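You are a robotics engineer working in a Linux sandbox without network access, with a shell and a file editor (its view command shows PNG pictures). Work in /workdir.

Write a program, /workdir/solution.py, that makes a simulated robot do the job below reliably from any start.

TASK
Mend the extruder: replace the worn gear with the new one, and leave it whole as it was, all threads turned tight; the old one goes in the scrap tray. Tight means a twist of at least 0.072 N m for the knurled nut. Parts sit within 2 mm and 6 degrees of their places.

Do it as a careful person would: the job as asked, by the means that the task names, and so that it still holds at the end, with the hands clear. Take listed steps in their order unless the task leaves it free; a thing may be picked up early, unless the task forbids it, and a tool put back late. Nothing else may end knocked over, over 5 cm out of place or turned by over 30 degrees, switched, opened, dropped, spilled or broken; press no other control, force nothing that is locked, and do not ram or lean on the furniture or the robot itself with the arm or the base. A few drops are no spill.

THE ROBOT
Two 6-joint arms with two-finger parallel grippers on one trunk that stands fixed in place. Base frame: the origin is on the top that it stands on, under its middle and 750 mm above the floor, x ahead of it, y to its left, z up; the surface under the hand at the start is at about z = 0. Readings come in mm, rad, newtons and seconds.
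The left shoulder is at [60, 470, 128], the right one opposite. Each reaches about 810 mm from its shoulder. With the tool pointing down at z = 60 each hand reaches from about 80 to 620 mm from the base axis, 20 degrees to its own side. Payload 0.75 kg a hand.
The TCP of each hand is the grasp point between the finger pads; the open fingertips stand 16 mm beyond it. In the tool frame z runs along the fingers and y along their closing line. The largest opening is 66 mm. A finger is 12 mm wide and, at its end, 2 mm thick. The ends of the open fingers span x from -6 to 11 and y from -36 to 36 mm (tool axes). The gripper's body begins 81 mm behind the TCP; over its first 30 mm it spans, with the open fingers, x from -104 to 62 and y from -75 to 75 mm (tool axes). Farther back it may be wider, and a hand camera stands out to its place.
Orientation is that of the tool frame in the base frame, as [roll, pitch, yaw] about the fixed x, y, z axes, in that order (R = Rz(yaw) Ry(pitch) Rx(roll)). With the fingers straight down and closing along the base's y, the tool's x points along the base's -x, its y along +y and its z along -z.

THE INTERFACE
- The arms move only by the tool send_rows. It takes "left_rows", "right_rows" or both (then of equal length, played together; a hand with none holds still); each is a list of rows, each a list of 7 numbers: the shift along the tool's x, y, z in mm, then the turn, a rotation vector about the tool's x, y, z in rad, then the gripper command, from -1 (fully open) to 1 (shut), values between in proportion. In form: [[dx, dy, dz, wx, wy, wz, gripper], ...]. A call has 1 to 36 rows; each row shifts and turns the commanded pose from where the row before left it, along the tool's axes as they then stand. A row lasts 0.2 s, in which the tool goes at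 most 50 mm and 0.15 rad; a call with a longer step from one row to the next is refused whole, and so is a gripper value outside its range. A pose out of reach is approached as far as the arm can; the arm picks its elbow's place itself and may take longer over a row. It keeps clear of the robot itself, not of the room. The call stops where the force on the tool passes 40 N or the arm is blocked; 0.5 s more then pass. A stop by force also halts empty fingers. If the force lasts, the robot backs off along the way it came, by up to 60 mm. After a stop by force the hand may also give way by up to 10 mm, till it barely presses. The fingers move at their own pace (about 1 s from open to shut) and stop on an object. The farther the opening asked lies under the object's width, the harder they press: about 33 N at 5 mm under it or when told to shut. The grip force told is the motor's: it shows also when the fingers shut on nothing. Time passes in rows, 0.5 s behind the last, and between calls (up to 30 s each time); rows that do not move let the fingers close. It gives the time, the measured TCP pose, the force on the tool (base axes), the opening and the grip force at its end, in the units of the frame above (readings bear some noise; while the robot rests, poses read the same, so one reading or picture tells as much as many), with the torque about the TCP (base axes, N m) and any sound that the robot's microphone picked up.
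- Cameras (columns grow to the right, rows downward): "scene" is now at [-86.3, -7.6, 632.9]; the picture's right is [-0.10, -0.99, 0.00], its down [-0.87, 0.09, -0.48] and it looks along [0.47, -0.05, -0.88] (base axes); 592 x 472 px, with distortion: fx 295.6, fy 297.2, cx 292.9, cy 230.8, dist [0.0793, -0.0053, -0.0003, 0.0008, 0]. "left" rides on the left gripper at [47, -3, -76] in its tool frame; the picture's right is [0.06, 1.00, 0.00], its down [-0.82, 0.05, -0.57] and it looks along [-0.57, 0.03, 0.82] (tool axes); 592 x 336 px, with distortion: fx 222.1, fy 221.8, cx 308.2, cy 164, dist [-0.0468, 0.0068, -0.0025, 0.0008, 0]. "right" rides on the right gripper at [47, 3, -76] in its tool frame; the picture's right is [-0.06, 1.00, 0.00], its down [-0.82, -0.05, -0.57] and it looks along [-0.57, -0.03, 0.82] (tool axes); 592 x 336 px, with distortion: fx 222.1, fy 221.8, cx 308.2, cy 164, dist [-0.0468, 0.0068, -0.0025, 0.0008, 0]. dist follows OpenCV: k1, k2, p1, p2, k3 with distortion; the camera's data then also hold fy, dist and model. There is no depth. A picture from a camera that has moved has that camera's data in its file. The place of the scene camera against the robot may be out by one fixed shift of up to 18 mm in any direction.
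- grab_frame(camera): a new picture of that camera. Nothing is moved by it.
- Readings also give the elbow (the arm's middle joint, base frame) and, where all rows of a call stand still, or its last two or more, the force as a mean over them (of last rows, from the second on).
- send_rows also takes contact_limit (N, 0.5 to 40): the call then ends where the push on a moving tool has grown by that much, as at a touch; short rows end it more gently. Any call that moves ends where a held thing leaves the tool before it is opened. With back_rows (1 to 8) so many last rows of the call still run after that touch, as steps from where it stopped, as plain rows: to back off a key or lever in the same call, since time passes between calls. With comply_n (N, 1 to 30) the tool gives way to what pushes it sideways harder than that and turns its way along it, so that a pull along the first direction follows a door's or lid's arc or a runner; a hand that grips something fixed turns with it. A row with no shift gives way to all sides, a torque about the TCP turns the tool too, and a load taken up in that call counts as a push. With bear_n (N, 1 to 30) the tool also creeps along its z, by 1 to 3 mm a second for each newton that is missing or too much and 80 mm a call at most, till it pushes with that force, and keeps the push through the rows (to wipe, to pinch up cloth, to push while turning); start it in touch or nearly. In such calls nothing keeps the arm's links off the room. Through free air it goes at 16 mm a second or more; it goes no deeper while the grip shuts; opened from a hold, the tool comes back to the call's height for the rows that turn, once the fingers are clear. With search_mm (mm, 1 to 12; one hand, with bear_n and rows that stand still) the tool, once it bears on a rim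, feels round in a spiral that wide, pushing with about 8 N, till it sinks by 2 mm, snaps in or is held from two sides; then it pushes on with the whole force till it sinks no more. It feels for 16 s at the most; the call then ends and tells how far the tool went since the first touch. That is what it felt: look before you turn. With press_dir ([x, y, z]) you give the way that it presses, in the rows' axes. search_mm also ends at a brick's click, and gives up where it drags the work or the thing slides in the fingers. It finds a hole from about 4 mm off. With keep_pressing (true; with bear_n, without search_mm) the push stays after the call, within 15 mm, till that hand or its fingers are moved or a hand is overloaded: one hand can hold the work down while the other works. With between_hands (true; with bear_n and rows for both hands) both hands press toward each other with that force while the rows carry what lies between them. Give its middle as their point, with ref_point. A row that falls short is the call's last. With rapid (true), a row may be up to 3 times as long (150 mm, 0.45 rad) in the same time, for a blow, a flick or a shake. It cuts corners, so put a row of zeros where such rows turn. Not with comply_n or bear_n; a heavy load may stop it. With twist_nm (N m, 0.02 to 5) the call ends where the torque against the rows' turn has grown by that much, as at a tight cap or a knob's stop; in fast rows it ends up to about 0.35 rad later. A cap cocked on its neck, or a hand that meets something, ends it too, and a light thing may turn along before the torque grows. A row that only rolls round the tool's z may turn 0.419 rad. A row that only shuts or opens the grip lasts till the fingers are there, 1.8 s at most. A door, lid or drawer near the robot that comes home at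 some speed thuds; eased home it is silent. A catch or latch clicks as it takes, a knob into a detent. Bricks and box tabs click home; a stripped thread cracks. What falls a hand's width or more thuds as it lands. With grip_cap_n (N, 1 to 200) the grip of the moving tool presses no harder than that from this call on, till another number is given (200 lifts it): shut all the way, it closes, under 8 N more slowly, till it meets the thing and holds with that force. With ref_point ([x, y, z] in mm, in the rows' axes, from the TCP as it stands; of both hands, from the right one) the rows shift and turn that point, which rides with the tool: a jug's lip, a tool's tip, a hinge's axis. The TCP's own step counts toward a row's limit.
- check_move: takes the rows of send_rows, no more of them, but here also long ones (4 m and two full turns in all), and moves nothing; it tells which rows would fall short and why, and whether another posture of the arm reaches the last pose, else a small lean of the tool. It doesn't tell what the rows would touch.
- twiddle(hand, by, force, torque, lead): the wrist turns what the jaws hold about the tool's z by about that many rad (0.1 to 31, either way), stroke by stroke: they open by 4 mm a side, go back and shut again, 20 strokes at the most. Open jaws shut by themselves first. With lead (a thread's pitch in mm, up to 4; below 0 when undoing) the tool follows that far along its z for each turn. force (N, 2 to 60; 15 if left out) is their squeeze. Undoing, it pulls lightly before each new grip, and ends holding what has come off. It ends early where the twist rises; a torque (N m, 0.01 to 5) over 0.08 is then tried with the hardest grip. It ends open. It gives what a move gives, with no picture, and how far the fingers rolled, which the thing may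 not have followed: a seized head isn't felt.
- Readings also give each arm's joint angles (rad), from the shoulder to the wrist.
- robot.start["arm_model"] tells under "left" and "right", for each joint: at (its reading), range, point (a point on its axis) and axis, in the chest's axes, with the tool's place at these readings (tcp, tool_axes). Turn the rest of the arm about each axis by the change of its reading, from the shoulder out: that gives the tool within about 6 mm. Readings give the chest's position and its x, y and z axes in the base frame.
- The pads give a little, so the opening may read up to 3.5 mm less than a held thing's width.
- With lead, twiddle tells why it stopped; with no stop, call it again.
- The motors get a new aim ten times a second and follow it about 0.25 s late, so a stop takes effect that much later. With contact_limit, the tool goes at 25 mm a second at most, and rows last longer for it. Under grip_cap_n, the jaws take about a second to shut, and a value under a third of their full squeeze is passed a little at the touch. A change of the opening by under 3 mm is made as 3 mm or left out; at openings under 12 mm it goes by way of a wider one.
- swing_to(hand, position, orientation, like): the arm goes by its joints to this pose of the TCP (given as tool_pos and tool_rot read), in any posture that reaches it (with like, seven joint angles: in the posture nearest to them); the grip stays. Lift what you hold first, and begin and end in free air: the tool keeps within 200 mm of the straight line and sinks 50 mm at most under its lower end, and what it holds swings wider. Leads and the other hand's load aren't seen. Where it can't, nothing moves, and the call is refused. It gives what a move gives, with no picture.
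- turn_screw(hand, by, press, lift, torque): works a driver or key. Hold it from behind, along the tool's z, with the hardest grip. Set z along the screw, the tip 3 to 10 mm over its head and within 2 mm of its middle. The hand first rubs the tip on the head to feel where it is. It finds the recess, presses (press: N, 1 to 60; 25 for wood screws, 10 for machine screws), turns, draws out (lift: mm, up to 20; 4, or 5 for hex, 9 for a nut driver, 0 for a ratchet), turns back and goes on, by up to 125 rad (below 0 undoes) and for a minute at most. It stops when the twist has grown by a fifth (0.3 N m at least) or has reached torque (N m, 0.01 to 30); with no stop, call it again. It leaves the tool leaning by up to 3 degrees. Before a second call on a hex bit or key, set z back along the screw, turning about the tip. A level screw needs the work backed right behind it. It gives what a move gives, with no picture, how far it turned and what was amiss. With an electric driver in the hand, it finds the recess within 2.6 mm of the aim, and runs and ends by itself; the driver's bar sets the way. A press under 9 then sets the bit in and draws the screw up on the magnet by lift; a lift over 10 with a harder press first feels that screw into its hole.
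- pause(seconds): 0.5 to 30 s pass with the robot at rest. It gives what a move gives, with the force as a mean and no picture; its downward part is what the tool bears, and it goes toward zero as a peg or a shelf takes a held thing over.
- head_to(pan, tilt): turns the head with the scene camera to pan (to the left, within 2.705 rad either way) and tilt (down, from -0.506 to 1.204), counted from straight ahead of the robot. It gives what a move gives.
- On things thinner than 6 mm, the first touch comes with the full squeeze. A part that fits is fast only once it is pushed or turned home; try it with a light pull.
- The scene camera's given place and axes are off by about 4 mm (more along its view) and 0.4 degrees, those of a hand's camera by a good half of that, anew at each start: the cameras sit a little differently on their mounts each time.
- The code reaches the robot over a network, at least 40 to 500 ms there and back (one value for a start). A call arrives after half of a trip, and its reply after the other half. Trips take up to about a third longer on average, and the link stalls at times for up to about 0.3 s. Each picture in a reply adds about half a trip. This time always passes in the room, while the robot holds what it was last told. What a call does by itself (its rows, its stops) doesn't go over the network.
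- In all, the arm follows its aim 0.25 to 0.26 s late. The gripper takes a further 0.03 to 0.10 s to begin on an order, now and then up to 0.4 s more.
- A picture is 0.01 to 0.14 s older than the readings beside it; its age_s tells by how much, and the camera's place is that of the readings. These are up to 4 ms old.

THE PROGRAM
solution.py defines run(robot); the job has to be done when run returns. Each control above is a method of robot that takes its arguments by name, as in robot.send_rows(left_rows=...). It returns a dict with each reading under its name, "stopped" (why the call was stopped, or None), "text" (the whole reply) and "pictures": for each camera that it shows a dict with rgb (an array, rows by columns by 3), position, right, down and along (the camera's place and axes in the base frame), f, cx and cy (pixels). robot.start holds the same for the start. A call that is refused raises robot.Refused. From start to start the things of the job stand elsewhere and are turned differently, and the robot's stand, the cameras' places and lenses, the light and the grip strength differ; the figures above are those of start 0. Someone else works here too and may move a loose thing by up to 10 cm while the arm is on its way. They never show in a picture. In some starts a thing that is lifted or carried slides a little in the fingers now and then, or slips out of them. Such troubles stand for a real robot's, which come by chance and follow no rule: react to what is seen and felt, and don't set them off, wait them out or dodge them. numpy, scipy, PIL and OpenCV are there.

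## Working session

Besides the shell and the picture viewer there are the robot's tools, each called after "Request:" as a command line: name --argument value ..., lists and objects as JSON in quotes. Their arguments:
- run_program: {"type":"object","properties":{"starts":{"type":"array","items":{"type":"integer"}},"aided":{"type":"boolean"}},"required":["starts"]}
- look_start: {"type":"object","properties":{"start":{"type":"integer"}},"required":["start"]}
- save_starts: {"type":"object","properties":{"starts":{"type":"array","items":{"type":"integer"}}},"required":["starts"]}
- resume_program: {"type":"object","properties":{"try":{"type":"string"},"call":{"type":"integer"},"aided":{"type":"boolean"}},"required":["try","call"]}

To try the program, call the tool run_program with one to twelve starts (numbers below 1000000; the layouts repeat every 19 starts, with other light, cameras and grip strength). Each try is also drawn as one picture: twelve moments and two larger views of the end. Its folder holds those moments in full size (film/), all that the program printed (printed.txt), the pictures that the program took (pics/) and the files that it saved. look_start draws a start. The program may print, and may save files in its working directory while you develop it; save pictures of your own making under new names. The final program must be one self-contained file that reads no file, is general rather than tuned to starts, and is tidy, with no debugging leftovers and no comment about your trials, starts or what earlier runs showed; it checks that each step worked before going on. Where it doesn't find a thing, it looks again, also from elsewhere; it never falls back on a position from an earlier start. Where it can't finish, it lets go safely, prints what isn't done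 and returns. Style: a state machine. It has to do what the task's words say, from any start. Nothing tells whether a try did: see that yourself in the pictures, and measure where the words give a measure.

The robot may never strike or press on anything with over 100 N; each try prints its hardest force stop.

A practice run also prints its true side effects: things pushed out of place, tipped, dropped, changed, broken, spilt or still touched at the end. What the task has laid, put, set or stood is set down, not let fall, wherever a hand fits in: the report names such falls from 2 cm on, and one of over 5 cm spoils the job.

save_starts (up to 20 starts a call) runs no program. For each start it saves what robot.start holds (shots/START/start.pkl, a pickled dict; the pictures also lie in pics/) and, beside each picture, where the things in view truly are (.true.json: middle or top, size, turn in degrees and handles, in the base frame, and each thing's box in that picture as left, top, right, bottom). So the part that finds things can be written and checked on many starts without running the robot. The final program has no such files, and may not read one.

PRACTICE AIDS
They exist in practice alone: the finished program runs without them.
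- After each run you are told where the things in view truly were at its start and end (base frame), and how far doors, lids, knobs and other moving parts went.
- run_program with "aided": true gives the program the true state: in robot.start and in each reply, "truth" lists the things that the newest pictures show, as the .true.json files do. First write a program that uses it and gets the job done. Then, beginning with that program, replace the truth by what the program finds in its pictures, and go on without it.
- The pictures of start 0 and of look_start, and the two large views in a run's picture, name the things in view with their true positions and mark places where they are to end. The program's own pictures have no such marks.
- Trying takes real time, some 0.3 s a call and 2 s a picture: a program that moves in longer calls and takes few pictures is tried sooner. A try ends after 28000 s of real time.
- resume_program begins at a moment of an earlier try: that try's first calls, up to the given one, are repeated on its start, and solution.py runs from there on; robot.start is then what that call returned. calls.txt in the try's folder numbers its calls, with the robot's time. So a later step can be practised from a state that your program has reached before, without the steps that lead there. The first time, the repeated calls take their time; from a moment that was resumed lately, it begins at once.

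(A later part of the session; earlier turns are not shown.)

```bash
cd /workdir; cat -n src/e_job.py | sed -n 1,420p
```

```text
     1	# ---------------------------------------------------------------- the job
     2	
     3	GOOD_FIT, FAIR_FIT = 0.65, 0.55                             # shares of a model's edges that the picture bears out
     4	LIKE_ENOUGH = 0.8                                           # the likeness at which a small part counts as seen
     5	HOLD_SPREAD = np.array([0.004, 0.04, 0.004, 3, 0.4, 2])     # how a part may lie in the fingers, in the tool's axes
     6	SEAT_SPREAD = np.array([0.003, 0.003, 0.003, 0.2, 0.2, 3])  # and how on its shaft or studs
     7	POST_GRIP = 64.5                                            # the height at which the left hand holds a post
     8	POST_LEAN = np.radians(70)
     9	STROKE_GAP = 28
    10	SEATED_TWIST, TIGHT_TWISTS = 0.05, (0.12, 0.1)              # N m; the stop comes some 0.02 before the nut has them
    11	MOST_VISITS, MOST_TROUBLES = 25, 5                          # in any one state
    12	
    13	
    14	class Part:
    15	    """A part that comes off. Its frame is under its middle; the TCP takes it grip above that."""
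    16	
    17	    def __init__(self, name, shape, width, grip, seat, tip, yaws):
    18	        self.name, self.shape, self.width, self.grip = name, shape, width, grip
    19	        self.seat, self.tip = np.array(seat), tip       # its place on the extruder, and the top of what it goes over
    20	        self.yaws = yaws                                # headings, in the extruder's frame, in which the fingers fit
    21	        self.middle = np.array([0, 0, shape()[0].z1 / 2])
    22	        self.is_round, self.must_stand = width < 20, True
    23	        self.mounted = self.tight = self.is_upset = False
    24	        self.lift = 0.0                                 # how far it is above its seat while mounted
    25	        self.pose = None                                # how it lies while loose
    26	        self.place = None                               # where it was last, while it is missing
    27	
    28	    def mount(self, lift):
    29	        self.mounted, self.lift = True, lift if lift > 1.5 else 0.0
    30	
    31	    def lose(self, place, is_upset=True):
    32	        self.mounted, self.tight, self.pose, self.place = False, False, None, place
    33	        self.is_upset |= is_upset
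    34	
    35	    def stances(self, p):
    36	        """The poses in which it can stand at p; once it is upset, also those in which it can lie there."""
    37	        yaws = [turn([0, 0, a]) for a in np.arange(12) * np.pi / 12]
    38	        turns = [np.eye(3)] if self.is_round else yaws
    39	        if self.is_round and self.is_upset:
    40	            turns += [turn([np.pi, 0, 0])] + [R @ R @ turn([0, np.pi / 2, 0]) for R in yaws]
    41	        return [pose(R, p + (self.middle if R[2, 2] ** 2 > 0.5 else [0, 0, self.width / 2]) - R @ self.middle)
    42	                for R in turns]
    43	
    44	    def is_tipped(self):
    45	        return bool(self.pose[2, 2] < 0.99)
    46	
    47	    def grips(self):
    48	        """The tool poses that take it as it lies, each with the width that the fingers meet."""
    49	        R, middle = self.pose[:3, :3], app(self.pose, self.middle)
    50	        if abs(R[2, 2]) > 0.7:
    51	            lines = [(R @ [np.cos(a), np.sin(a), 0], self.width) for a in (ALL_ROUND if self.is_round else self.yaws)]
    52	        else:
    53	            lines = [(sign * line, width) for sign in (1, -1)
    54	                     for line, width in ((np.cross(R[:, 2], [0, 0, 1]), self.width), (R[:, 2], 2 * self.middle[2]))]
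    55	        for line, width in lines:
    56	            y = unit(line * [1, 1, 0])
    57	            x = np.cross([0, 0, 1], y)
    58	            for lean, aside in [(lean, 0) for lean in LEANS] + [(0, -6), (0, 6)] * self.is_tipped():
    59	                axes = np.c_[x, y, np.cross(x, y)] @ turn([0, -lean, 0])
    60	                inside = [3.6 + aside, 0, 13] if lean or self.is_tipped() else [2, 0, self.grip - self.middle[2]]
    61	                yield pose(axes, middle - axes @ inside), width
    62	
    63	    def righting(self, hold):
    64	        """The lean of the hand with which the held part is put down, and how far from upright that leaves it."""
    65	        tilt = np.arctan2(-hold[0, 2], -hold[2, 2]) if abs(hold[1, 2]) < 0.7 else np.pi / 2
    66	        lean = np.clip(tilt, LEANS[0], LEANS[-1])
    67	        helps = abs(tilt - lean) < 0.2 or self.must_stand and abs(abs(tilt) - np.pi / 2) > 0.3
    68	        return helps * lean, tilt - helps * lean
    69	
    70	
    71	class Job:
    72	    def __init__(self, robot):
    73	        self.robot = robot
    74	        self.mishaps = (Trouble, robot.Refused, cv2.error, np.linalg.LinAlgError)
    75	        self.right, self.left = self.arms = Arm(robot, 'right'), Arm(robot, 'left')
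    76	        self.right.other, self.left.other = self.left, self.right
    77	        between_posts = np.radians([45, 225, 33, 57, 213, 237])
    78	        self.nuts = [Part('knurled nut', nut_shape, 18, 21, [*stud, NUT_SEAT], STUD_TIP, ALL_ROUND) for stud in STUDS]
    79	        self.cover = Part('cover', cover_shape, 42, 17.7, [0, 0, COVER_SEAT], STUD_TIP, np.arange(4) * np.pi / 2)
    80	        self.worn = Part('worn gear', worn_gear_shape, 18, 25.5, [0, 0, GEAR_SEAT], SHAFT_TIP, between_posts)
    81	        self.new = Part('new gear', new_gear_shape, 18, 25.5, [0, 0, GEAR_SEAT], SHAFT_TIP, between_posts)
    82	        self.parts = [*self.nuts, self.cover, self.worn, self.new]
    83	        for part in self.parts[:4]:
    84	            part.mounted = True
    85	        self.worn.must_stand = False
    86	        self.frame = self.scrap = self.holding = None
    87	        self.first_yaw = 0.0
    88	        self.scene_error = np.zeros(3)
    89	        self.checked = False
    90	        self.dead_ends, self.failed_grips = [], []
    91	        self.visits, self.troubles = Counter(), Counter()
    92	
    93	    # ---- what is where
    94	
    95	    def missing(self):
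    96	        return [part for part in self.parts
    97	                if not part.mounted and part.pose is None and all(arm.part is not part for arm in self.arms)]
    98	
    99	    def loose(self):
   100	        return [part for part in self.parts if part.pose is not None]
   101	
   102	    def awkward(self):
   103	        """The loose parts that have tipped over, or lie on or next to the extruder."""
   104	        return [part for part in self.loose()
   105	                if part.must_stand and part.is_tipped() or apart(part.pose[:3, 3], self.frame[:3, 3]) < 80]
   106	
   107	    def topmost(self):
   108	        """The mounted parts that nothing covers."""
   109	        layers = ([part for part in layer if part.mounted] for layer in (self.nuts, [self.cover], [self.worn, self.new]))
   110	        return next((layer for layer in layers if layer), [])
   111	
   112	    def is_scrapped(self):
   113	        gear = self.worn
   114	        return gear.pose is not None and np.abs(app(inv(self.scrap) @ gear.pose, gear.middle)[:2]).max() < 40
   115	
   116	    def roomy_side(self):
   117	        """A point on the bench, well away from the extruder, where a hand can lean."""
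   118	        return np.array([160, self.frame[1, 3] + 150])
   119	
   120	    # ---- looking
   121	
   122	    def scene(self):
   123	        picture = self.robot.grab_frame(camera='scene')['pictures']['scene']
   124	        axes = turn(rotvec(np.array([picture['right'], picture['down'], picture['along']]).T))
   125	        return View(picture, pose(axes, picture['position'] - self.scene_error))
   126	
   127	    def extruder_shape(self, *others):
   128	        solids = body_shape()
   129	        for part in self.parts:
   130	            if part.mounted or part in others:
   131	                solids += part.shape(*(part.seat + [0, 0, part.lift]))
   132	        return solids
   133	
   134	    def extruder_shapes(self):
   135	        """How the extruder may look: a missing cover may have fallen back on it."""
   136	        return [self.extruder_shape()] + [self.extruder_shape(self.cover)] * (self.cover in self.missing())
   137	
   138	    def set_frame(self, T):
   139	        top = app(T, [0, 0, 80])
   140	        self.frame = upright(top - [0, 0, 80], yaw_of(T))
   141	        self.right.posts['extruder'] = self.left.posts['extruder'] = (top, 40, 112)
   142	
   143	    def overviews(self):
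   144	        """Pictures of the bench from ever new places: the scene camera's, then the hands' from high up."""
   145	        self.stand_both_back()
   146	        yield self.scene(), LEVEL
   147	        for arm in self.arms:
   148	            p = arm.hub + [0, 0, 75]
   149	            for aside in (0, 2, -2):
   150	                arm.travel(hand(p, arm.bearing(p) + aside))
   151	                yield arm.look(), FREE
   152	            self.stand_back(arm)
   153	
   154	    def find_large(self, name, shapes, z, smallest, largest):
   155	        """The rough pose of a thing that shows a red patch of this size at height z."""
   156	        for view, spread in self.overviews():
   157	            fits = [view.find(shape, [upright(p, yaw) for yaw in np.arange(36) * np.pi / 18], 25, spread)
   158	                    for p in view.patches('red', z, smallest, largest) for shape in shapes]
   159	            T, share = max(fits, key=lambda fit: fit[1], default=(None, 0))
   160	            if share > FAIR_FIT:
   161	                return upright([*T[:2, 3], 0], yaw_of(T))
   162	        raise Trouble(f'the {name} is nowhere to be seen')
   163	
   164	    def survey(self, arm, shape, guess, height):
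   165	        """Looks at a thing from many sides, which sets the arm's offsets and its camera's place. Returns its pose."""
   166	        top, T, views, sightings = np.array([0, 0, height]), guess, [], []
   167	        low, span = arm.sweep(app(guess, top + [0, 0, 60]), 13)
   168	        for share, ahead, aside, up in ((0.5, -20, 0, 85), (0.5, 0, 0, 55), (0.25, -10, 35, 60), (0, 0, 0, 55),
   169	                                        (0.25, -10, -35, 60), (0.5, -45, 0, 65), (0.75, 0, 20, 55), (1, -10, 0, 55)):
   170	            heading = low + share * span
   171	            target = hand(app(T, top) + turn([0, 0, heading]) @ [ahead, aside, up + max(70 - height, 0)], heading)
   172	            if views and arm.room(target) < 10:
   173	                continue
   174	            arm.travel(target)
   175	            arm.droop += 0.7 * (arm.q - arm.aim)
   176	            views.append(arm.look())
   177	            seen, fit = views[-1].find(shape, [T], 15, FREE) if sightings else (T, 0)
   178	            if fit < GOOD_FIT:
   179	                seen, fit = views[-1].find(shape, [T @ upright([0, 0, 0], a) for a in np.arange(-3, 4) * 0.1], 70, FREE)
   180	            if fit > GOOD_FIT:
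   181	                T = seen
   182	                sightings.append((views[-1], seen))
   183	        if len(sightings) < 5:
   184	            raise Trouble(f'the {arm.side} hand gets too few good views')
   185	        arm.balance = np.median([view.balance for view in views], 0)
   186	        arm.fit_eye(views)
   187	        return arm.fit_offsets(sightings, top, yaw_of(guess))
   188	
   189	    def measure_hold(self, arm, view):
   190	        """Sees how the part lies in the fingers, and hides it from other fits in this view."""
   191	        tool, shape = arm.tool(), arm.part.shape()
   192	        T, share = view.fit(shape, tool @ arm.hold, HOLD_SPREAD, tool[:3, :3])
   193	        if share < GOOD_FIT:
   194	            slides = [nudged(np.eye(4), np.array([0, pitch, 0, x, 0, z]), PAD) @ arm.hold
   195	                      for pitch in (0, -0.15, 0.15) for x in (0, -4, 4) for z in (0, 4, 8)]
   196	            fits = [view.fit(shape, tool @ hold, HOLD_SPREAD, tool[:3, :3]) for hold in slides]
   197	            T, share = max([(T, share + 0.15), *fits], key=lambda fit: fit[1])
   198	        if share > FAIR_FIT:
   199	            arm.hold = inv(tool) @ T
   200	        view.hide(np.vstack([solid.corners for solid in shape]) * [1.1, 1.1, 1], tool @ arm.hold)
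   201	
   202	    def glance(self):
   203	        """Looks at the extruder from where the right hand is. Returns the view, or None if it does not show."""
   204	        arm, shapes = self.right, self.extruder_shapes()
   205	        view = arm.look()
   206	        if arm.part:
   207	            self.measure_hold(arm, view)
   208	        if self.holding:
   209	            view.hide(BOTH_FINGERS, self.at_post(self.frame, *self.holding))
   210	        guess = upright([*self.frame[:2, 3], 0], yaw_of(self.frame))
   211	        fits = [fit for shape in shapes for fit in (view.fit(shape, guess, LEVEL), view.find(shape, [guess], 12, LEVEL))]
   212	        if max(share for _, share in fits) < GOOD_FIT:
   213	            guesses = [guess @ upright([0, 0, 0], a) for a in np.arange(-6, 7) * 0.1]
   214	            fits += [view.find(shape, guesses, 25, LEVEL) for shape in shapes]
   215	        T, share = max(fits, key=lambda fit: fit[1])
   216	        if share < FAIR_FIT:
   217	            return None
   218	        self.set_frame(T)
   219	        return view
   220	
   221	    def inspect(self, over):
   222	        """Looks at the extruder from the tool pose over(), which depends on where the extruder stands."""
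   223	        for _ in range(3):
   224	            before = self.frame
   225	            self.right.travel(over())
   226	            view = self.glance()
   227	            if view is None:
   228	                raise Trouble('the extruder is not where it was')
   229	            if apart(self.frame[:3, 3], before[:3, 3]) < 5:
   230	                return view
   231	        raise Trouble('the extruder does not stay put')
   232	
   233	    def lift_seen(self, part):
   234	        """Looks for the part on its shaft or studs, from up to three sides: how far above its seat, or None."""
   235	        low, span = self.right.sweep(app(self.frame, [*part.seat[:2], CRUISE]), 14)
   236	        for heading in (low + span / 2, low, low + span):
   237	            view = self.inspect(lambda: hand(app(self.frame, [*part.seat[:2], part.seat[2] + 55]), heading) @ shift(x=8))
   238	            seat = self.frame @ shift(*part.seat)
   239	            T, share = max((view.fit(part.shape(), seat @ shift(z=lift), SEAT_SPREAD)
   240	                            for lift in np.arange(0, part.tip - part.seat[2] - 3, 2.5)), key=lambda fit: fit[1])
   241	            x, y, lift = app(inv(seat), T[:3, 3])
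   242	            if share > GOOD_FIT and np.hypot(x, y) < 1.5 and lift > -2.5:
   243	                return lift
   244	        return None
   245	
   246	    def sight_tray(self):
   247	        """Looks at the scrap tray from above with the left hand."""
   248	        arm = self.left
   249	        arm.travel(arm.facing(app(self.scrap, [0, 0, 90])))
   250	        T, share = arm.look().find(SCRAP_SHAPE, [self.scrap], 15, STANDING)
   251	        self.scrap = T if share > FAIR_FIT else None
   252	        if self.scrap is None:
   253	            raise Trouble('the scrap tray is not where it was')
   254	
   255	    def look_closely(self, arm, p, former=()):
   256	        """A view of a loose part whose middle is at p, from another side than the former views."""
   257	        def viewpoint(heading, back):
   258	            T = hand(p + [0, 0, 50], heading) @ shift(x=back)
   259	            return hand([*T[:2, 3], CRUISE], heading) if apart(T[:3, 3], self.frame[:3, 3]) < 80 else T
   260	
   261	        def merit(T):
   262	            turns = [abs(wrap(yaw_of(T) - yaw_of(view.camera @ inv(arm.eye)))) for view in former]
   263	            return arm.merit(T) + 20 * min([1.5, *turns])
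   264	
   265	        rings = ([viewpoint(heading, back) for heading in ALL_ROUND] for back in range(0, 100, 20))
   266	        poses = next(filter(None, ([T for T in ring if arm.room(T) > 5] for ring in rings)), [arm.lookout(p)])
   267	        arm.travel(max(poses, key=merit))
   268	        return arm.look()
   269	
   270	    def spot(self, arm, part):
   271	        """Looks at a loose part from close by, and notes its pose."""
   272	        misses = []
   273	        for _ in range(4):
   274	            p = app(part.pose, part.middle)
   275	            view = self.look_closely(arm, p, misses)
   276	            T = surest([view], part.shape(), [(part.pose, 6), (part.pose, 25)], LIKE_ENOUGH - 0.08)
   277	            if T is not None:
   278	                part.pose = T
   279	                if apart(app(T, part.middle), p) < 6:
   280	                    return
   281	            elif misses:
   282	                break
   283	            else:
   284	                misses.append(view)
   285	        part.lose(p, False)
   286	        raise Trouble(f'the {part.name} is not where it was')
   287	
   288	    def likely_places(self, part):
   289	        """Where to look for a missing part: where it was, where the scene shows its colour, then everywhere."""
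   290	        if part.place is not None:
   291	            yield part.place
   292	        self.stand_both_back()
   293	        view = self.scene()
   294	        blobs = view.match(part.shape()[:1], upright([120, 0, 0]), 400, 150)
   295	        places = [app(T, part.middle) for merit, T in blobs if merit > 0.05]
   296	        places = [p for p in places if self.is_unclaimed(p)][:8]
   297	        rest = [*bench_grid(100).reshape(-1, 3) + [50, 20, 0], *app(self.frame, 1.2 * np.c_[square(45, 0), np.zeros(4)])]
   298	        near = self.frame[:3, 3] if part.place is None else part.place
   299	        yield from places if part.place is None else sorted(places, key=lambda p: apart(p, near))
   300	        yield from sorted(rest, key=lambda p: apart(p, near))
   301	
   302	    def is_unclaimed(self, p):
   303	        """True if p is over the open bench, nothing is known to be there, and it has not been a dead end twice."""
   304	        if not (BENCH_FRONT < p[0] < BACK_ROW + 5 and abs(p[1]) < BENCH_SIDE and apart(p, MAST) > 55):
   305	            return False
   306	        if sum(apart(p, there) < 10 for there in self.dead_ends) > 1:
   307	            return False
   308	        if distance_to(self.extruder_shape(), app(inv(self.frame), [p])) < 1:
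   309	            return False
   310	        return all(np.linalg.norm(p - app(part.pose, part.middle)) > 13 for part in self.loose())
   311	
   312	    def leads(self, view, part, near):
   313	        """Where the part may stand, and how far off: on the extruder, at the place itself, where its colour shows."""
   314	        def floor(p):
   315	            is_on_foot = (np.abs(app(inv(self.frame), p)[:2]) < [45, 35]).all()
   316	            return FOOT_TOP if is_on_foot else TRAY_FLOOR * view.is_on_tray(p, 0.8 * part.width)
   317	
   318	        near = near * [1, 1, 0]
   319	        if part.is_upset and apart(near, self.frame[:3, 3]) < 70:
   320	            top = STUD_TIP if part is self.cover else NUT_SEAT if self.cover.mounted else PLATE_TOP
   321	            yield app(self.frame, [0, 0, top]), 28
   322	        elif self.is_unclaimed(near + part.middle):
   323	            yield near + [0, 0, floor(near)], 25
   324	        for merit, T in view.match(part.shape()[:1], upright(near), 100, 4):
   325	            p = view.point_at(view.project(app(T, part.middle)), floor(T[:3, 3]) + part.middle[2])
   326	            if merit > 0.15 and self.is_unclaimed(p):
   327	                yield p - part.middle, 13
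   328	
   329	    def recognise(self, views, part, leads):
   330	        """The pose in which the part shows at one of the leads, however it lies. None if it does not."""
   331	        guesses = [(T, radius) for p, radius in leads for T in part.stances(p)]
   332	        T = surest(views, part.shape(), guesses, LIKE_ENOUGH)
   333	        return T if T is not None and self.is_unclaimed(app(T, part.middle)) else None
   334	
   335	    def identify(self, arm, part, T):
   336	        """Looks from close by, if need be from several sides, whether the part is at about T, and how it lies."""
   337	        p, views = app(T, part.middle), []
   338	        floor = min(app(T, solid.corners)[:, 2].min() for solid in part.shape())
   339	        for count in (3,) if part.is_upset else (1, 3):
   340	            while len(views) < count:
   341	                views.append(self.look_closely(arm, p, views))
   342	            part.pose = self.recognise(views, part, [(np.r_[p[:2], floor], 10)])
   343	            if part.pose is not None:
   344	                break
   345	        if part is self.new and part.is_upset and part.pose is not None:
   346	            shape = part.shape()
   347	            fits = [view.fit(shape, part.pose, STANDING)[0] for view in views]
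   348	            teeth, hub = (np.prod([view.roughness(T, 8.8, np.arange(4) + z) for view, T in zip(views, fits)])
   349	                          for z in (2, 12))
   350	            if hub > teeth:
   351	                part.pose = nudged(part.pose, np.array([np.pi, 0, 0, 0, 0, 0]), part.middle)
   352	
   353	    def free_places(self, part, near, arms):
   354	        """Bare places for the part at which these arms have room, the ones close to near first."""
   355	        grid, room, on_tray = (a[::4, ::4] for a in self.scene().free_room())
   356	        grid[..., 2] = TRAY_FLOOR * on_tray
   357	        usable = (room > part.width / 2 + 18) & (grid[..., 0] > 10 + 60 * part.is_upset)
   358	        cost = np.linalg.norm(grid[..., :2] - near[:2], axis=2) - np.minimum(room, 50) + 100 * on_tray * (len(arms) == 1)
   359	        others = [other.pose[:3, 3] for other in self.loose() if other is not part]
   360	        places = [p for p in grid[usable][np.argsort(cost[usable])] if apart(p, self.frame[:3, 3]) > 85
   361	                  and all(apart(p, other) > 60 for other in others) and all(arm.reaches(p) for arm in arms)]
   362	        return (p for need in (25, 10) for p in places
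   363	                if all(arm.room(arm.facing(p + [0, 0, part.grip])) > need for arm in arms))
   364	
   365	    # ---- handling
   366	
   367	    def at_seat(self, part, yaw, up=0.0):
   368	        """The tool pose that holds the part so far above its seat."""
   369	        return hand(app(self.frame, part.seat + [0, 0, part.grip + up]), yaw_of(self.frame) + yaw)
   370	
   371	    def best_yaw(self, part):
   372	        return yaw_of(self.right.best([self.at_seat(part, yaw) for yaw in part.yaws])) - yaw_of(self.frame)
   373	
   374	    def take(self, arm, part, T, width=None):
   375	        """Shuts the fingers on the part, whose pose is T."""
   376	        arm.shut(width or part.width)
   377	        hold = inv(arm.tool()) @ T
   378	        askew = np.arctan2(-hold[1, 0], hold[1, 1])
   379	        hold = hold @ upright([0, 0, 0], askew if part.is_round else wrap(4 * askew) / 4)
   380	        arm.part, arm.hold, part.pose = part, shift(y=-app(hold, part.middle)[1]) @ hold, None
   381	
   382	    def choose_grip(self, arm, part, room_later):
   383	        """The grip that keeps clear of other things, has room now and later, and helps to bring the part upright.
   384	
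   385	        Returns the tool's pose, the width that the fingers meet, and their opening.
   386	        """
   387	        things = [(self.extruder_shape(), self.frame)] + [(it.shape(), it.pose) for it in self.loose() if it is not part]
   388	        grips = []
   389	        for T, width in part.grips():
   390	            ease = arm.room(T, snug=True) if T[2, 2] < -0.99 else min(arm.ease(T), arm.ease(T @ shift(z=-35)))
   391	            if ease < 0:
   392	                continue
   393	            hold, ease = inv(T) @ part.pose, min(ease, 35, room_later(yaw_of(T) - yaw_of(part.pose)))
   394	            merit = ease + 8 * min(ease - 10, 0) - 2 * arm.winding(T) - 60 * part.must_stand * abs(part.righting(hold)[1])
   395	            merit += 0.6 * np.clip(arm.room(T), -25, 25)
   396	            merit -= 100 * (1 + T[2, 2]) + 20 * abs(hold[1, 2]) + 3 * abs(app(hold, part.middle)[0] - 3)
   397	            merit -= 80 * sum(apart(T[:3, 3], G[:3, 3]) < 15 and abs(T[:3, 1] @ G[:3, 1]) > 0.8 for G in self.failed_grips)
   398	            for play in (18, 7):
   399	                outline = np.vstack([hand_outline(width + gap) for gap in np.linspace(0, play, 4)])
   400	                clearance = min(distance_to(shape, app(inv(where) @ T, outline)) for shape, where in things)
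   401	                grips.append((merit + play + 40 * min(clearance, 2.5), T, width, width + play))
   402	        if not grips:
   403	            raise Trouble(f'the hand cannot get at the {part.name}')
   404	        return max(grips, key=lambda grip: grip[0])[1:]
   405	
   406	    def pick_up(self, arm, part, room_later=lambda yaw: np.inf):
   407	        arm.open(part.width + 18)
   408	        self.spot(arm, part)
   409	        target, width, gap = self.choose_grip(arm, part, room_later)
   410	        try:
   411	            arm.travel(target @ shift(z=-35))
   412	            if part.is_tipped() or gap < part.width + 18:
   413	                T = surest([arm.look()], part.shape(), [(part.pose, 4)], LIKE_ENOUGH)
   414	                if T is not None:
   415	                    target, part.pose = pose(p=app(T, part.middle) - app(part.pose, part.middle)) @ target, T
   416	                arm.open(gap)
   417	            arm.settle(shift(z=4) @ target @ shift(z=-8), min(1.5, (gap - width) / 10))
   418	            arm.settle(target, 0.8, 4)
   419	            self.take(arm, part, part.pose, width)
   420	        except Trouble:
```

```bash
cd /workdir; cat -n src/e_job.py | sed -n 420,972p
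```

```text
   420	        except Trouble:
   421	            part.lose(app(part.pose, part.middle))
   422	            self.failed_grips.append(target)
   423	            if arm.gap < 5:
   424	                self.dead_ends.append(part.place)
   425	            raise
   426	        arm.rise(target[2, 3] + 25)
   427	
   428	    def fetch(self, arm, part, **options):
   429	        """Gets a loose part into this hand; from beyond its reach the other hand brings it over."""
   430	        if not arm.reaches(part.pose[:3, 3]):
   431	            self.stand_both_back()
   432	            places = self.free_places(part, np.array([190, 0]), self.arms)
   433	            self.pick_up(arm.other, part)
   434	            self.put_down(arm.other, places)
   435	            if part.pose is None:
   436	                raise Trouble(f'the {part.name} may have rolled')
   437	        self.stand_back(arm.other)
   438	        self.pick_up(arm, part, **options)
   439	        if part.must_stand and arm.hold[2, 2] > -0.95:
   440	            raise Trouble(f'the {part.name} is not upright in the fingers')
   441	
   442	    def put_down(self, arm, places):
   443	        """Stands the held part on the first place with room. Held too far aslant, it is left to tip onto a face."""
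   444	        part = arm.part
   445	
   446	        def over(z, heading):
   447	            lean, short = part.righting(arm.hold)
   448	            T = hand([0, 0, 0], heading) @ pose(turn([0, -lean, 0]))
   449	            return pose(p=p + part.middle + [0, 0, z + 4 * bool(short)] - app(T @ arm.hold, part.middle)) @ T
   450	
   451	        def has_room(heading):
   452	            T = over(0, heading)
   453	            if arm.ease(T) < 10 or arm.slack(over(30, heading)) < 10:
   454	                return False
   455	            x, y, z = (T @ arm.hold)[:3, 2]
   456	            next_grips = (leaning(p + part.middle, np.arctan2(y, x) + a, LEANS[k]) for a, k in ((0, 0), (np.pi, -1)))
   457	            return z > 0.75 or not part.must_stand or any(arm.ease(G) > 20 for G in next_grips)
   458	
   459	        for p in places:
   460	            headings = list(filter(has_room, ALL_ROUND))
   461	            if headings:
   462	                break
   463	        else:
   464	            raise Trouble(f'there is no free place for the {part.name}')
   465	        heading = max(headings, key=lambda heading: arm.merit(over(0, heading)))
   466	        arm.travel(over(30, heading))
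   467	        self.measure_hold(arm, arm.look())
   468	        arm.settle(over(6, heading), 1.5)
   469	        if arm.glide(-24):
   470	            raise Trouble(f'the {part.name} finds no ground')
   471	        arm.relax()
   472	        T = arm.tool() @ arm.hold
   473	        if T[2, 2] < 0.98:
   474	            part.lose(p)
   475	        else:
   476	            part.pose = upright([*T[:2, 3], p[2]], yaw_of(T))
   477	        arm.back_off(part.width + 16)
   478	
   479	    def stand_back(self, arm):
   480	        p = np.array([190, 340 * arm.sign, 200])
   481	        if np.linalg.norm(arm.aimed()[:3, 3] - p) > 20:
   482	            arm.travel(hand(p, arm.bearing(p)))
   483	
   484	    def stand_both_back(self):
   485	        for arm in self.arms:
   486	            self.stand_back(arm)
   487	
   488	    def arm_for(self, p):
   489	        return min(self.arms, key=lambda arm: apart(p, arm.shoulder) - 50 * (arm is self.right))
   490	
   491	    def height(self):
   492	        """How high the part in the right hand is on the extruder."""
   493	        return app(inv(self.frame) @ self.right.tool() @ self.right.hold, [0, 0, 0])[2]
   494	
   495	    def grasp(self, part, yaw, deeper=0):
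   496	        """Takes hold of a part on the extruder."""
   497	        arm = self.right
   498	        arm.open(part.width + (6 if deeper else 12))
   499	        self.inspect(lambda: self.at_seat(part, yaw, 45))
   500	        target = self.at_seat(part, yaw, part.lift) @ shift(x=-4 if deeper else -2)
   501	        arm.settle(shift(z=max(part.tip - part.seat[2], 14)) @ target, 1.2)
   502	        arm.settle(target, 0.7, 5)
   503	        if not arm.glide(-deeper, 1.5):
   504	            arm.relax()
   505	        self.take(arm, part, self.frame @ shift(*part.seat) @ shift(z=part.lift))
   506	
   507	    def draw_off(self, part):
   508	        """Lifts the part in the fingers straight off the extruder. False if it does not follow a light pull."""
   509	        arm = self.right
   510	        if not (arm.glide(6, 1.5) and arm.glide(part.tip + 3 - self.height(), 3, LIGHT + 2)):
   511	            arm.relax()
   512	            return False
   513	        part.mounted, part.lift = False, 0.0
   514	        arm.rise(CRUISE)
   515	        return True
   516	
   517	    def slide_on(self, part, yaw):
   518	        """Lowers the held part over its shaft or studs as far as it goes with a light push."""
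   519	        arm = self.right
   520	
   521	        def over(z):
   522	            return self.frame @ upright([*part.seat[:2], z], yaw) @ inv(arm.hold)
   523	
   524	        self.inspect(lambda: over(STUD_TIP + 28))
   525	        for miss in ((0, 0), (0, 0), (1, 0), (-1, 0), (0, 1), (0, -1)):
   526	            arm.settle(over(part.tip + 7), 1.2)
   527	            self.glance()
   528	            arm.settle(over(part.tip + 2) @ shift(*miss), 0.4, 3)
   529	            arm.glide(-7, 1)
   530	            if self.height() < part.tip - 3:
   531	                break
   532	            arm.relax()
   533	        else:
   534	            raise Trouble(f'the {part.name} does not go on')
   535	        for force in (HARD, SOFT):
   536	            arm.shut(part.width, force)
   537	            if arm.glide(part.seat[2] - self.height() - 14, 2, LIGHT + 2):
   538	                raise Trouble(f'the {part.name} finds no seat')
   539	            if self.height() < part.seat[2] + THREAD_LENGTH + 1.5:
   540	                break
   541	            arm.relax()
   542	        part.mount(self.height() - part.seat[2])
   543	
   544	    def press(self, part, most):
   545	        """Presses on the part with the fingertips astride the shaft, until it snaps in or the force is reached."""
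   546	        arm, yaw = self.right, self.best_yaw(self.new)
   547	
   548	        def astride(up):
   549	            return self.at_seat(part, yaw, up + 2 * part.middle[2] + 16 - part.grip) @ shift(x=-3.6)
   550	
   551	        arm.open(10)
   552	        self.inspect(lambda: astride(25))
   553	        arm.settle(astride(max(13, part.lift + 8)), 0.6)
   554	        arm.glide(-6, 3)
   555	        arm.glide(-12 - part.lift)
   556	        arm.aim = arm.q
   557	        for force in range(10, 60, 3):
   558	            if 'snap' in arm.sounds or arm.force[2] > most:
   559	                break
   560	            arm.load(np.array([0, 0, -force]))
   561	        arm.back_off(10)
   562	
   563	    def swivel(self, angle):
   564	        """Turns the extruder on the bench by the cover in the fingers."""
   565	        arm = self.right
   566	        arm.relax()
   567	        before = yaw_of(arm.tool())
   568	        arm.roll(-angle, 0.06)
   569	        self.set_frame(self.frame @ upright([0, 0, 0], wrap(yaw_of(arm.tool()) - before)))
   570	        arm.relax()
   571	
   572	    def swivel_room(self, yaw, angle):
   573	        """The room that the hand has on the cover, at this heading in the extruder's frame, in a turn by angle."""
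   574	        arm, T = self.right, self.at_seat(self.cover, yaw)
   575	        stops = 300 * (WRIST_RANGE - abs(arm.unwound(T) + angle - arm.bearing(T[:3, 3])))
   576	        return min(stops, *(arm.room(self.at_seat(self.cover, yaw + a)) for a in np.linspace(0, angle, 5)))
   577	
   578	    # ---- holding down
   579	
   580	    @staticmethod
   581	    def at_post(frame, stud, heading, back=-1.5, up=0.0, lean=POST_LEAN):
   582	        """The left tool's pose with the fingertips round a post, or so far back and up from there."""
   583	        return leaning(app(frame, [*stud, POST_GRIP + up]) - turn([0, 0, heading]) @ [back, 0, 0], heading, lean)
   584	
   585	    def way_to_post(self, frame, stud, heading):
   586	        """The poses through which the left hand comes: over the bench, for a look, in front of the post, at it."""
   587	        return [hand([170, 50, 170], heading), self.at_post(frame, stud, heading, 70, 65, np.radians(35)),
   588	                self.at_post(frame, stud, heading, 45, 15), self.at_post(frame, stud, heading)]
   589	
   590	    def plan_hold(self, turns):
   591	        """The best of these turns of the extruder, with the post and the headings of the left and the right hand."""
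   592	        plans = []
   593	        for angle in turns:
   594	            frame = self.frame @ upright([0, 0, 0], angle)
   595	            for stud in STUDS:
   596	                inward = np.arctan2(-stud[1], -stud[0])
   597	                yaws = inward + np.radians([12, 0, -12])
   598	                rooms = [min(self.right.room(self.at_seat(self.worn, yaw + angle)), 25) - k for k, yaw in enumerate(yaws)]
   599	                for aslant in np.radians([-36, -30, -24, -18, -12, 12, 18, 24, 30, 36]):
   600	                    heading = self.left.bearing(app(frame, [*stud, 0])) + aslant
   601	                    skew = abs(wrap(heading - yaw_of(frame) - inward))
   602	                    if skew < 0.4:
   603	                        room = min(25, *(self.left.room(T) for T in self.way_to_post(frame, stud, heading)[1:]))
   604	                        merit = room + max(rooms) - 10 * abs(angle) - 5 * bool(angle) - 4 * abs(aslant) - 80 * skew ** 2
   605	                        plans.append((merit, angle, stud, heading, yaws[int(np.argmax(rooms))]))
   606	        if not plans:
   607	            raise Trouble('the left hand cannot get at a post')
   608	        return max(plans, key=lambda plan: plan[0])[1:]
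   609	
   610	    def hold_down(self, stud, heading):
   611	        arm = self.left
   612	        arm.open(20)
   613	        entry, lookout, _, _ = self.way_to_post(self.frame, stud, heading)
   614	        arm.travel(entry)
   615	        self.holding = stud, heading
   616	        arm.go(lookout)
   617	        frame, share = arm.look().find(self.extruder_shape(), [self.frame], 30, FREE)
   618	        if share < GOOD_FIT:
   619	            raise Trouble('the left hand does not see the extruder')
   620	        _, _, front, there = self.way_to_post(frame, stud, heading)
   621	        arm.settle(front, 3, 20)
   622	        arm.settle(self.at_post(frame, stud, heading, 14), 1.2)
   623	        arm.settle(there, 1, 5)
   624	        if arm.glide(-20, 2):
   625	            raise Trouble('the left hand finds no hold')
   626	        arm.shut(8)
   627	        self.keep_down()
   628	
   629	    def keep_down(self):
   630	        self.left.bear(turn([0, 0, self.holding[1]]) @ [2, 0, -22])
   631	
   632	    def release_post(self):
   633	        self.left.back_off(20)
   634	        self.left.go(hand([170, 50, 170], self.holding[1]))
   635	        self.holding = None
   636	
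   637	    def pull_off(self, yaw):
   638	        """Pulls the worn gear off its shaft: steadily, and if the pads slip first, with ever sharper tugs."""
   639	        arm, gear = self.right, self.worn
   640	        self.grasp(gear, yaw)
   641	        arm.sounds = ''
   642	        for _ in range(10):
   643	            if not arm.glide(1, 1, 30) or 'pop' in arm.sounds or arm.force[2] > -LIGHT:
   644	                break
   645	        is_free = 'pop' in arm.sounds or arm.force[2] > -LIGHT
   646	        arm.relax()
   647	        if is_free and self.draw_off(gear):
   648	            return
   649	        for length in (60, 110, 145):
   650	            self.keep_down()
   651	            self.grasp(gear, yaw, 6)
   652	            try:
   653	                arm.tug(length, 55)
   654	            except Slipped:
   655	                if 'pop' in arm.sounds:
   656	                    raise
   657	            else:
   658	                gear.mounted = False
   659	                return
   660	        raise Trouble('the worn gear does not come off')
   661	
   662	    # ---- nuts
   663	
   664	    def stroke(self, nut, sense, force, longest=22, **options):
   665	        """Turns the nut by one stroke of the wrist (sense 1 is clockwise), and keeps hold.
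   666	
   667	        With the hardest grip the hand also bears down, so that the extruder does not turn along.
   668	        Returns the angle, or None if the twist among the options ended the stroke.
   669	        """
   670	        arm = self.right
   671	        low, span = arm.sweep(self.at_seat(nut, 0)[:3, 3], longest)
   672	        start = low + span * (sense > 0)
   673	
   674	        def grip(up=0.0):
   675	            return self.at_seat(nut, start - yaw_of(self.frame), nut.lift + up)
   676	
   677	        arm.open(STROKE_GAP)
   678	        if apart(arm.aimed()[:3, 3], grip()[:3, 3]) < 5 and arm.aimed()[2, 3] < grip(6)[2, 3]:
   679	            arm.rise(grip(3)[2, 3])
   680	            arm.roll(arm.unwound(arm.aimed()) - start)
   681	            self.inspect(lambda: grip(3))
   682	        else:
   683	            self.inspect(lambda: grip(28))
   684	            arm.settle(grip(14), 1.2)
   685	        arm.settle(grip(), 0.7, 5)
   686	        arm.shut(nut.width, force)
   687	        if force == HARD:
   688	            arm.load(np.array([0, 0, -7]))
   689	        is_stopped = arm.roll(sense * span, **options)
   690	        if arm.push.any():
   691	            arm.load(np.zeros(3))
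   692	        if is_stopped:
   693	            return None
   694	        nut.lift = float(np.clip(nut.lift - sense * span * THREAD_PITCH / (2 * np.pi), 0, THREAD_LENGTH))
   695	        return span
   696	
   697	    def holds_twist(self, nut):
   698	        """Turns the seated nut on with the hardest grip. True if it has stood the twist twice."""
   699	        for twist in TIGHT_TWISTS:
   700	            if all(self.stroke(nut, 1, HARD, 6, pace=0.06, twist_nm=twist) is None for _ in range(2)):
   701	                return True
   702	        return False
   703	
   704	    # ---- states
   705	
   706	    def stand_clear(self):
   707	        for arm in self.arms:
   708	            T = arm.aimed()
   709	            arm.go(hand([min(T[0, 3] - 50, 230), T[1, 3], max(T[2, 3], 200)], yaw_of(T)))
   710	            self.stand_back(arm)
   711	
   712	    def locate(self):
   713	        self.set_frame(self.find_large('extruder', self.extruder_shapes(), 70, 500, 3500))
   714	
   715	    def measure(self):
   716	        guess = self.frame
   717	        self.stand_back(self.left)
   718	        self.set_frame(self.survey(self.right, self.extruder_shape(), guess, 80))
   719	        self.first_yaw = yaw_of(self.frame)
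   720	        self.scene_error += (guess - self.frame)[:3, 3] * [1, 1, 0]
   721	
   722	    def measure_tray(self):
   723	        guess = self.find_large('scrap tray', [SCRAP_SHAPE], 15, 5000, 14000)
   724	        self.stand_back(self.right)
   725	        self.scrap = self.survey(self.left, SCRAP_SHAPE, guess, 20)
   726	
   727	    def search(self):
   728	        part = self.missing()[0]
   729	        if part.place is not None and apart(part.place, self.frame[:3, 3]) < 50:
   730	            self.stand_back(self.left)
   731	            self.right.open(WIDEST)
   732	            lift = self.lift_seen(part)
   733	            if lift is not None:
   734	                return part.mount(lift)
   735	        for p in self.likely_places(part):
   736	            arm = self.arm_for(p)
   737	            self.stand_back(arm.other)
   738	            arm.open(WIDEST)
   739	            arm.travel(arm.lookout(p))
   740	            view = arm.look()
   741	            T = self.recognise([view], part, self.leads(view, part, p))
   742	            if T is not None:
   743	                self.identify(arm, part, T)
   744	                if part.pose is not None:
   745	                    return
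   746	                self.dead_ends.append(app(T, part.middle))
   747	                if part.place is None:
   748	                    return part.lose(self.dead_ends[-1], False)
   749	        self.dead_ends, part.is_upset = [], True
   750	        raise Trouble(f'the {part.name} is nowhere to be seen')
   751	
   752	    def rescue(self):
   753	        """Stands a part that lies awkwardly on a free place, or brings it nearer to standing."""
   754	        part = self.awkward()[0]
   755	        arm = self.arm_for(part.pose[:3, 3])
   756	        self.stand_both_back()
   757	        places = self.free_places(part, self.roomy_side(), [arm])
   758	        self.pick_up(arm, part)
   759	        self.put_down(arm, places)
   760	
   761	    def put_away(self):
   762	        for arm in self.arms:
   763	            part = arm.part
   764	            if part:
   765	                self.stand_both_back()
   766	                self.put_down(arm, self.free_places(part, self.roomy_side(), [arm]))
   767	
   768	    def take_off_nut(self):
   769	        arm, nut = self.right, next(nut for nut in self.nuts if nut.mounted)
   770	        self.stand_both_back()
   771	        places = self.free_places(nut, self.frame[:3, 3], [arm])
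   772	        turns = nut.lift / THREAD_PITCH
   773	        while turns < 2 * THREAD_LENGTH / THREAD_PITCH:
   774	            turns += self.stroke(nut, -1, SOFT if turns else HARD) / (2 * np.pi)
   775	            if turns > THREAD_LENGTH / THREAD_PITCH + 0.5:
   776	                arm.back_off(STROKE_GAP)
   777	                self.grasp(nut, self.best_yaw(nut))
   778	                if self.draw_off(nut):
   779	                    return self.put_down(arm, places)
   780	        raise Trouble('a nut does not come off')
   781	
   782	    def take_off_cover(self):
   783	        self.stand_both_back()
   784	        places = self.free_places(self.cover, self.frame[:3, 3], [self.right])
   785	        angle = self.plan_hold(np.radians(np.arange(-90, 91, 7.5)))[0]
   786	        self.grasp(self.cover, max(self.cover.yaws, key=lambda yaw: self.swivel_room(yaw, angle)))
   787	        if angle:
   788	            self.swivel(angle)
   789	        if not self.draw_off(self.cover):
   790	            raise Trouble('the cover does not come off')
   791	        self.put_down(self.right, places)
   792	
   793	    def take_off_gear(self):
   794	        arm, gear = self.right, self.worn
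   795	        self.stand_back(self.left)
   796	        self.inspect(lambda: self.at_seat(gear, self.best_yaw(gear), 55))
   797	        self.stand_back(arm)
   798	        places = self.free_places(gear, np.array([190, 0]), self.arms)
   799	        _, stud, heading, yaw = self.plan_hold([0.0])
   800	        self.hold_down(stud, heading)
   801	        self.pull_off(yaw)
   802	        self.release_post()
   803	        self.stand_back(self.left)
   804	        self.put_down(arm, places)
   805	
   806	    def scrap_gear(self):
   807	        self.fetch(self.left, self.worn)
   808	        self.sight_tray()
   809	        self.put_down(self.left, [app(self.scrap, [x, y, TRAY_FLOOR]) for x, y in ((0, 0), *square(15, 0))])
   810	
   811	    def fit_gear(self):
   812	        arm, gear = self.right, self.new
   813	        self.fetch(arm, gear)
   814	        arm.sounds = ''
   815	        self.slide_on(gear, self.best_yaw(gear) + yaw_of(hand([0, 0, 0], 0) @ arm.hold))
   816	        arm.back_off(gear.width + 10)
   817	
   818	    def press_gear(self):
   819	        gear = self.new
   820	        self.press(gear, 37)
   821	        if 'snap' not in self.right.sounds:
   822	            raise Trouble('the new gear does not click home')
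   823	        gear.lift, gear.tight = 0.0, True
   824	
   825	    def fit_cover(self):
   826	        arm, cover = self.right, self.cover
   827	        angle = wrap(self.first_yaw - yaw_of(self.frame))
   828	        self.fetch(arm, cover, room_later=lambda yaw: self.swivel_room(yaw, angle))
   829	        self.slide_on(cover, 0.0)
   830	        if abs(angle) > 0.1:
   831	            self.swivel(angle)
   832	        arm.back_off(cover.width + 10)
   833	
   834	    def press_cover(self):
   835	        self.right.sounds = ''
   836	        self.press(self.cover, 14)
   837	        self.cover.lift = 0.0
   838	        self.take_stock()
   839	
   840	    def fit_nut(self):
   841	        arm, nut = self.right, next(nut for nut in self.nuts if not nut.mounted)
   842	        self.fetch(arm, nut)
   843	        low, span = arm.sweep(self.at_seat(nut, 0)[:3, 3])
   844	        self.slide_on(nut, low + span - yaw_of(self.frame) + yaw_of(hand([0, 0, 0], 0) @ arm.hold))
   845	        nut.lift = THREAD_LENGTH
   846	        arm.roll(span, grip_cap_n=SOFT)
   847	        arm.relax()
   848	        arm.open(STROKE_GAP)
   849	
   850	    def screw_down(self):
   851	        nut = next(nut for nut in self.nuts if nut.mounted and not nut.tight)
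   852	        turns = 0
   853	        while turns < 2 * THREAD_LENGTH / THREAD_PITCH:
   854	            angle = self.stroke(nut, 1, SOFT if nut.lift > 1.5 else FIRM, twist_nm=SEATED_TWIST)
   855	            turns += (angle or np.pi) / (2 * np.pi)
   856	            if angle is None and self.holds_twist(nut):
   857	                nut.lift, nut.tight = 0.0, True
   858	                return self.right.back_off(STROKE_GAP)
   859	        raise Trouble('a nut does not get tight')
   860	
   861	    def take_stock(self):
   862	        """Makes sure that the topmost parts are on the extruder, and sees how high they sit."""
   863	        self.right.open(WIDEST)
   864	        for part in self.topmost():
   865	            lift = self.lift_seen(part)
   866	            if lift is None:
   867	                part.lose(app(self.frame, part.seat))
   868	            elif lift > 2 or not part.tight:
   869	                part.mount(lift)
   870	                part.tight = False
   871	
   872	    def check(self):
   873	        self.take_stock()
   874	        self.stand_back(self.right)
   875	        self.sight_tray()
   876	        self.left.open(WIDEST)
   877	        self.spot(self.left, self.worn)
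   878	        self.stand_back(self.left)
   879	        self.checked = all(nut.tight for nut in self.nuts) and self.is_scrapped()
   880	
   881	    def free_hands(self):
   882	        """Lets go of all that is fast, and lifts both hands clear."""
   883	        for arm in self.arms:
   884	            part = arm.part
   885	            if arm.has_lost_part():
   886	                arm.part = None
   887	                part.lose(arm.tool()[:3, 3])
   888	            if arm is self.left and self.holding:
   889	                self.release_post()
   890	            elif arm.tool()[2, 3] < CRUISE and (not arm.part or part.mounted):
   891	                arm.back_off(max(arm.gap + 8, STROKE_GAP) if arm.command == 1 else arm.gap)
   892	            else:
   893	                arm.relax()
   894	                arm.travel(hand([*arm.aimed()[:2, 3], max(arm.aimed()[2, 3], CRUISE)], yaw_of(arm.aimed())))
   895	
   896	    def recover(self):
   897	        self.free_hands()
   898	        if self.right.surveyed:
   899	            self.stand_back(self.left)
   900	            try:
   901	                self.inspect(lambda: self.right.facing(app(self.frame, [0, 0, CRUISE + 25])))
   902	            except Trouble:
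   903	                self.locate()
   904	            self.put_away()
   905	            if not self.missing():
   906	                self.stand_back(self.left)
   907	                self.take_stock()
   908	        else:
   909	            self.frame = None
   910	
   911	    def give_up(self):
   912	        for action in (self.free_hands, self.put_away):
   913	            with suppress(*self.mishaps):
   914	                action()
   915	        for arm in self.arms:
   916	            if arm.part:
   917	                with suppress(*self.mishaps):
   918	                    arm.glide(-250, 3)
   919	                with suppress(*self.mishaps):
   920	                    arm.back_off(arm.gap + 12)
   921	            with suppress(*self.mishaps):
   922	                self.stand_back(arm)
   923	        goals = {'the worn gear is not in the scrap tray': self.scrap is not None and self.is_scrapped(),
   924	                 'the new gear is not home': self.new.tight,
   925	                 'the cover is not back on': self.new.mounted and self.cover.mounted,
   926	                 'the nuts are not both tight': all(nut.tight for nut in self.nuts),
   927	                 'the last check is not passed': self.checked}
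   928	        print('Not done:', '; '.join(goal for goal, is_met in goals.items() if not is_met))
   929	
   930	    # ---- the state machine
   931	
   932	    def next_state(self):
   933	        """The first step that is still to be done, or None."""
   934	        nuts_on = [nut for nut in self.nuts if nut.mounted]
   935	        steps = ((self.locate, lambda: self.frame is None),
   936	                 (self.measure, lambda: not self.right.surveyed),
   937	                 (self.measure_tray, lambda: self.scrap is None),
   938	                 (self.search, self.missing),
   939	                 (self.rescue, self.awkward),
   940	                 (self.take_off_nut, lambda: self.worn.mounted and nuts_on),
   941	                 (self.take_off_cover, lambda: self.worn.mounted and self.cover.mounted),
   942	                 (self.take_off_gear, lambda: self.worn.mounted),
   943	                 (self.scrap_gear, lambda: not self.is_scrapped()),
   944	                 (self.fit_gear, lambda: not self.new.mounted),
   945	                 (self.press_gear, lambda: not self.new.tight),
   946	                 (self.fit_cover, lambda: not self.cover.mounted),
   947	                 (self.press_cover, lambda: self.cover.lift and not nuts_on),
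   948	                 (self.screw_down, lambda: any(not nut.tight for nut in nuts_on)),
   949	                 (self.fit_nut, lambda: len(nuts_on) < len(self.nuts)),
   950	                 (self.check, lambda: not self.checked))
   951	        return next((state for state, is_due in steps if is_due()), None)
   952	
   953	    def step(self, state):
   954	        """Runs a state. Returns the next one, or None when the job has ended."""
   955	        name = state.__name__
   956	        self.visits[name] += 1
   957	        if self.visits[name] > MOST_VISITS or self.troubles[name] >= MOST_TROUBLES:
   958	            return self.give_up()
   959	        try:
   960	            state()
   961	        except self.mishaps as trouble:
   962	            print(f'Trouble in {name}: {trouble}')
   963	            self.troubles[name] += 1
   964	            return self.recover
   965	        return self.next_state()
   966	
   967	
   968	def run(robot):
   969	    job = Job(robot)
   970	    state = job.stand_clear
   971	    while state:
   972	        state = job.step(state)
```

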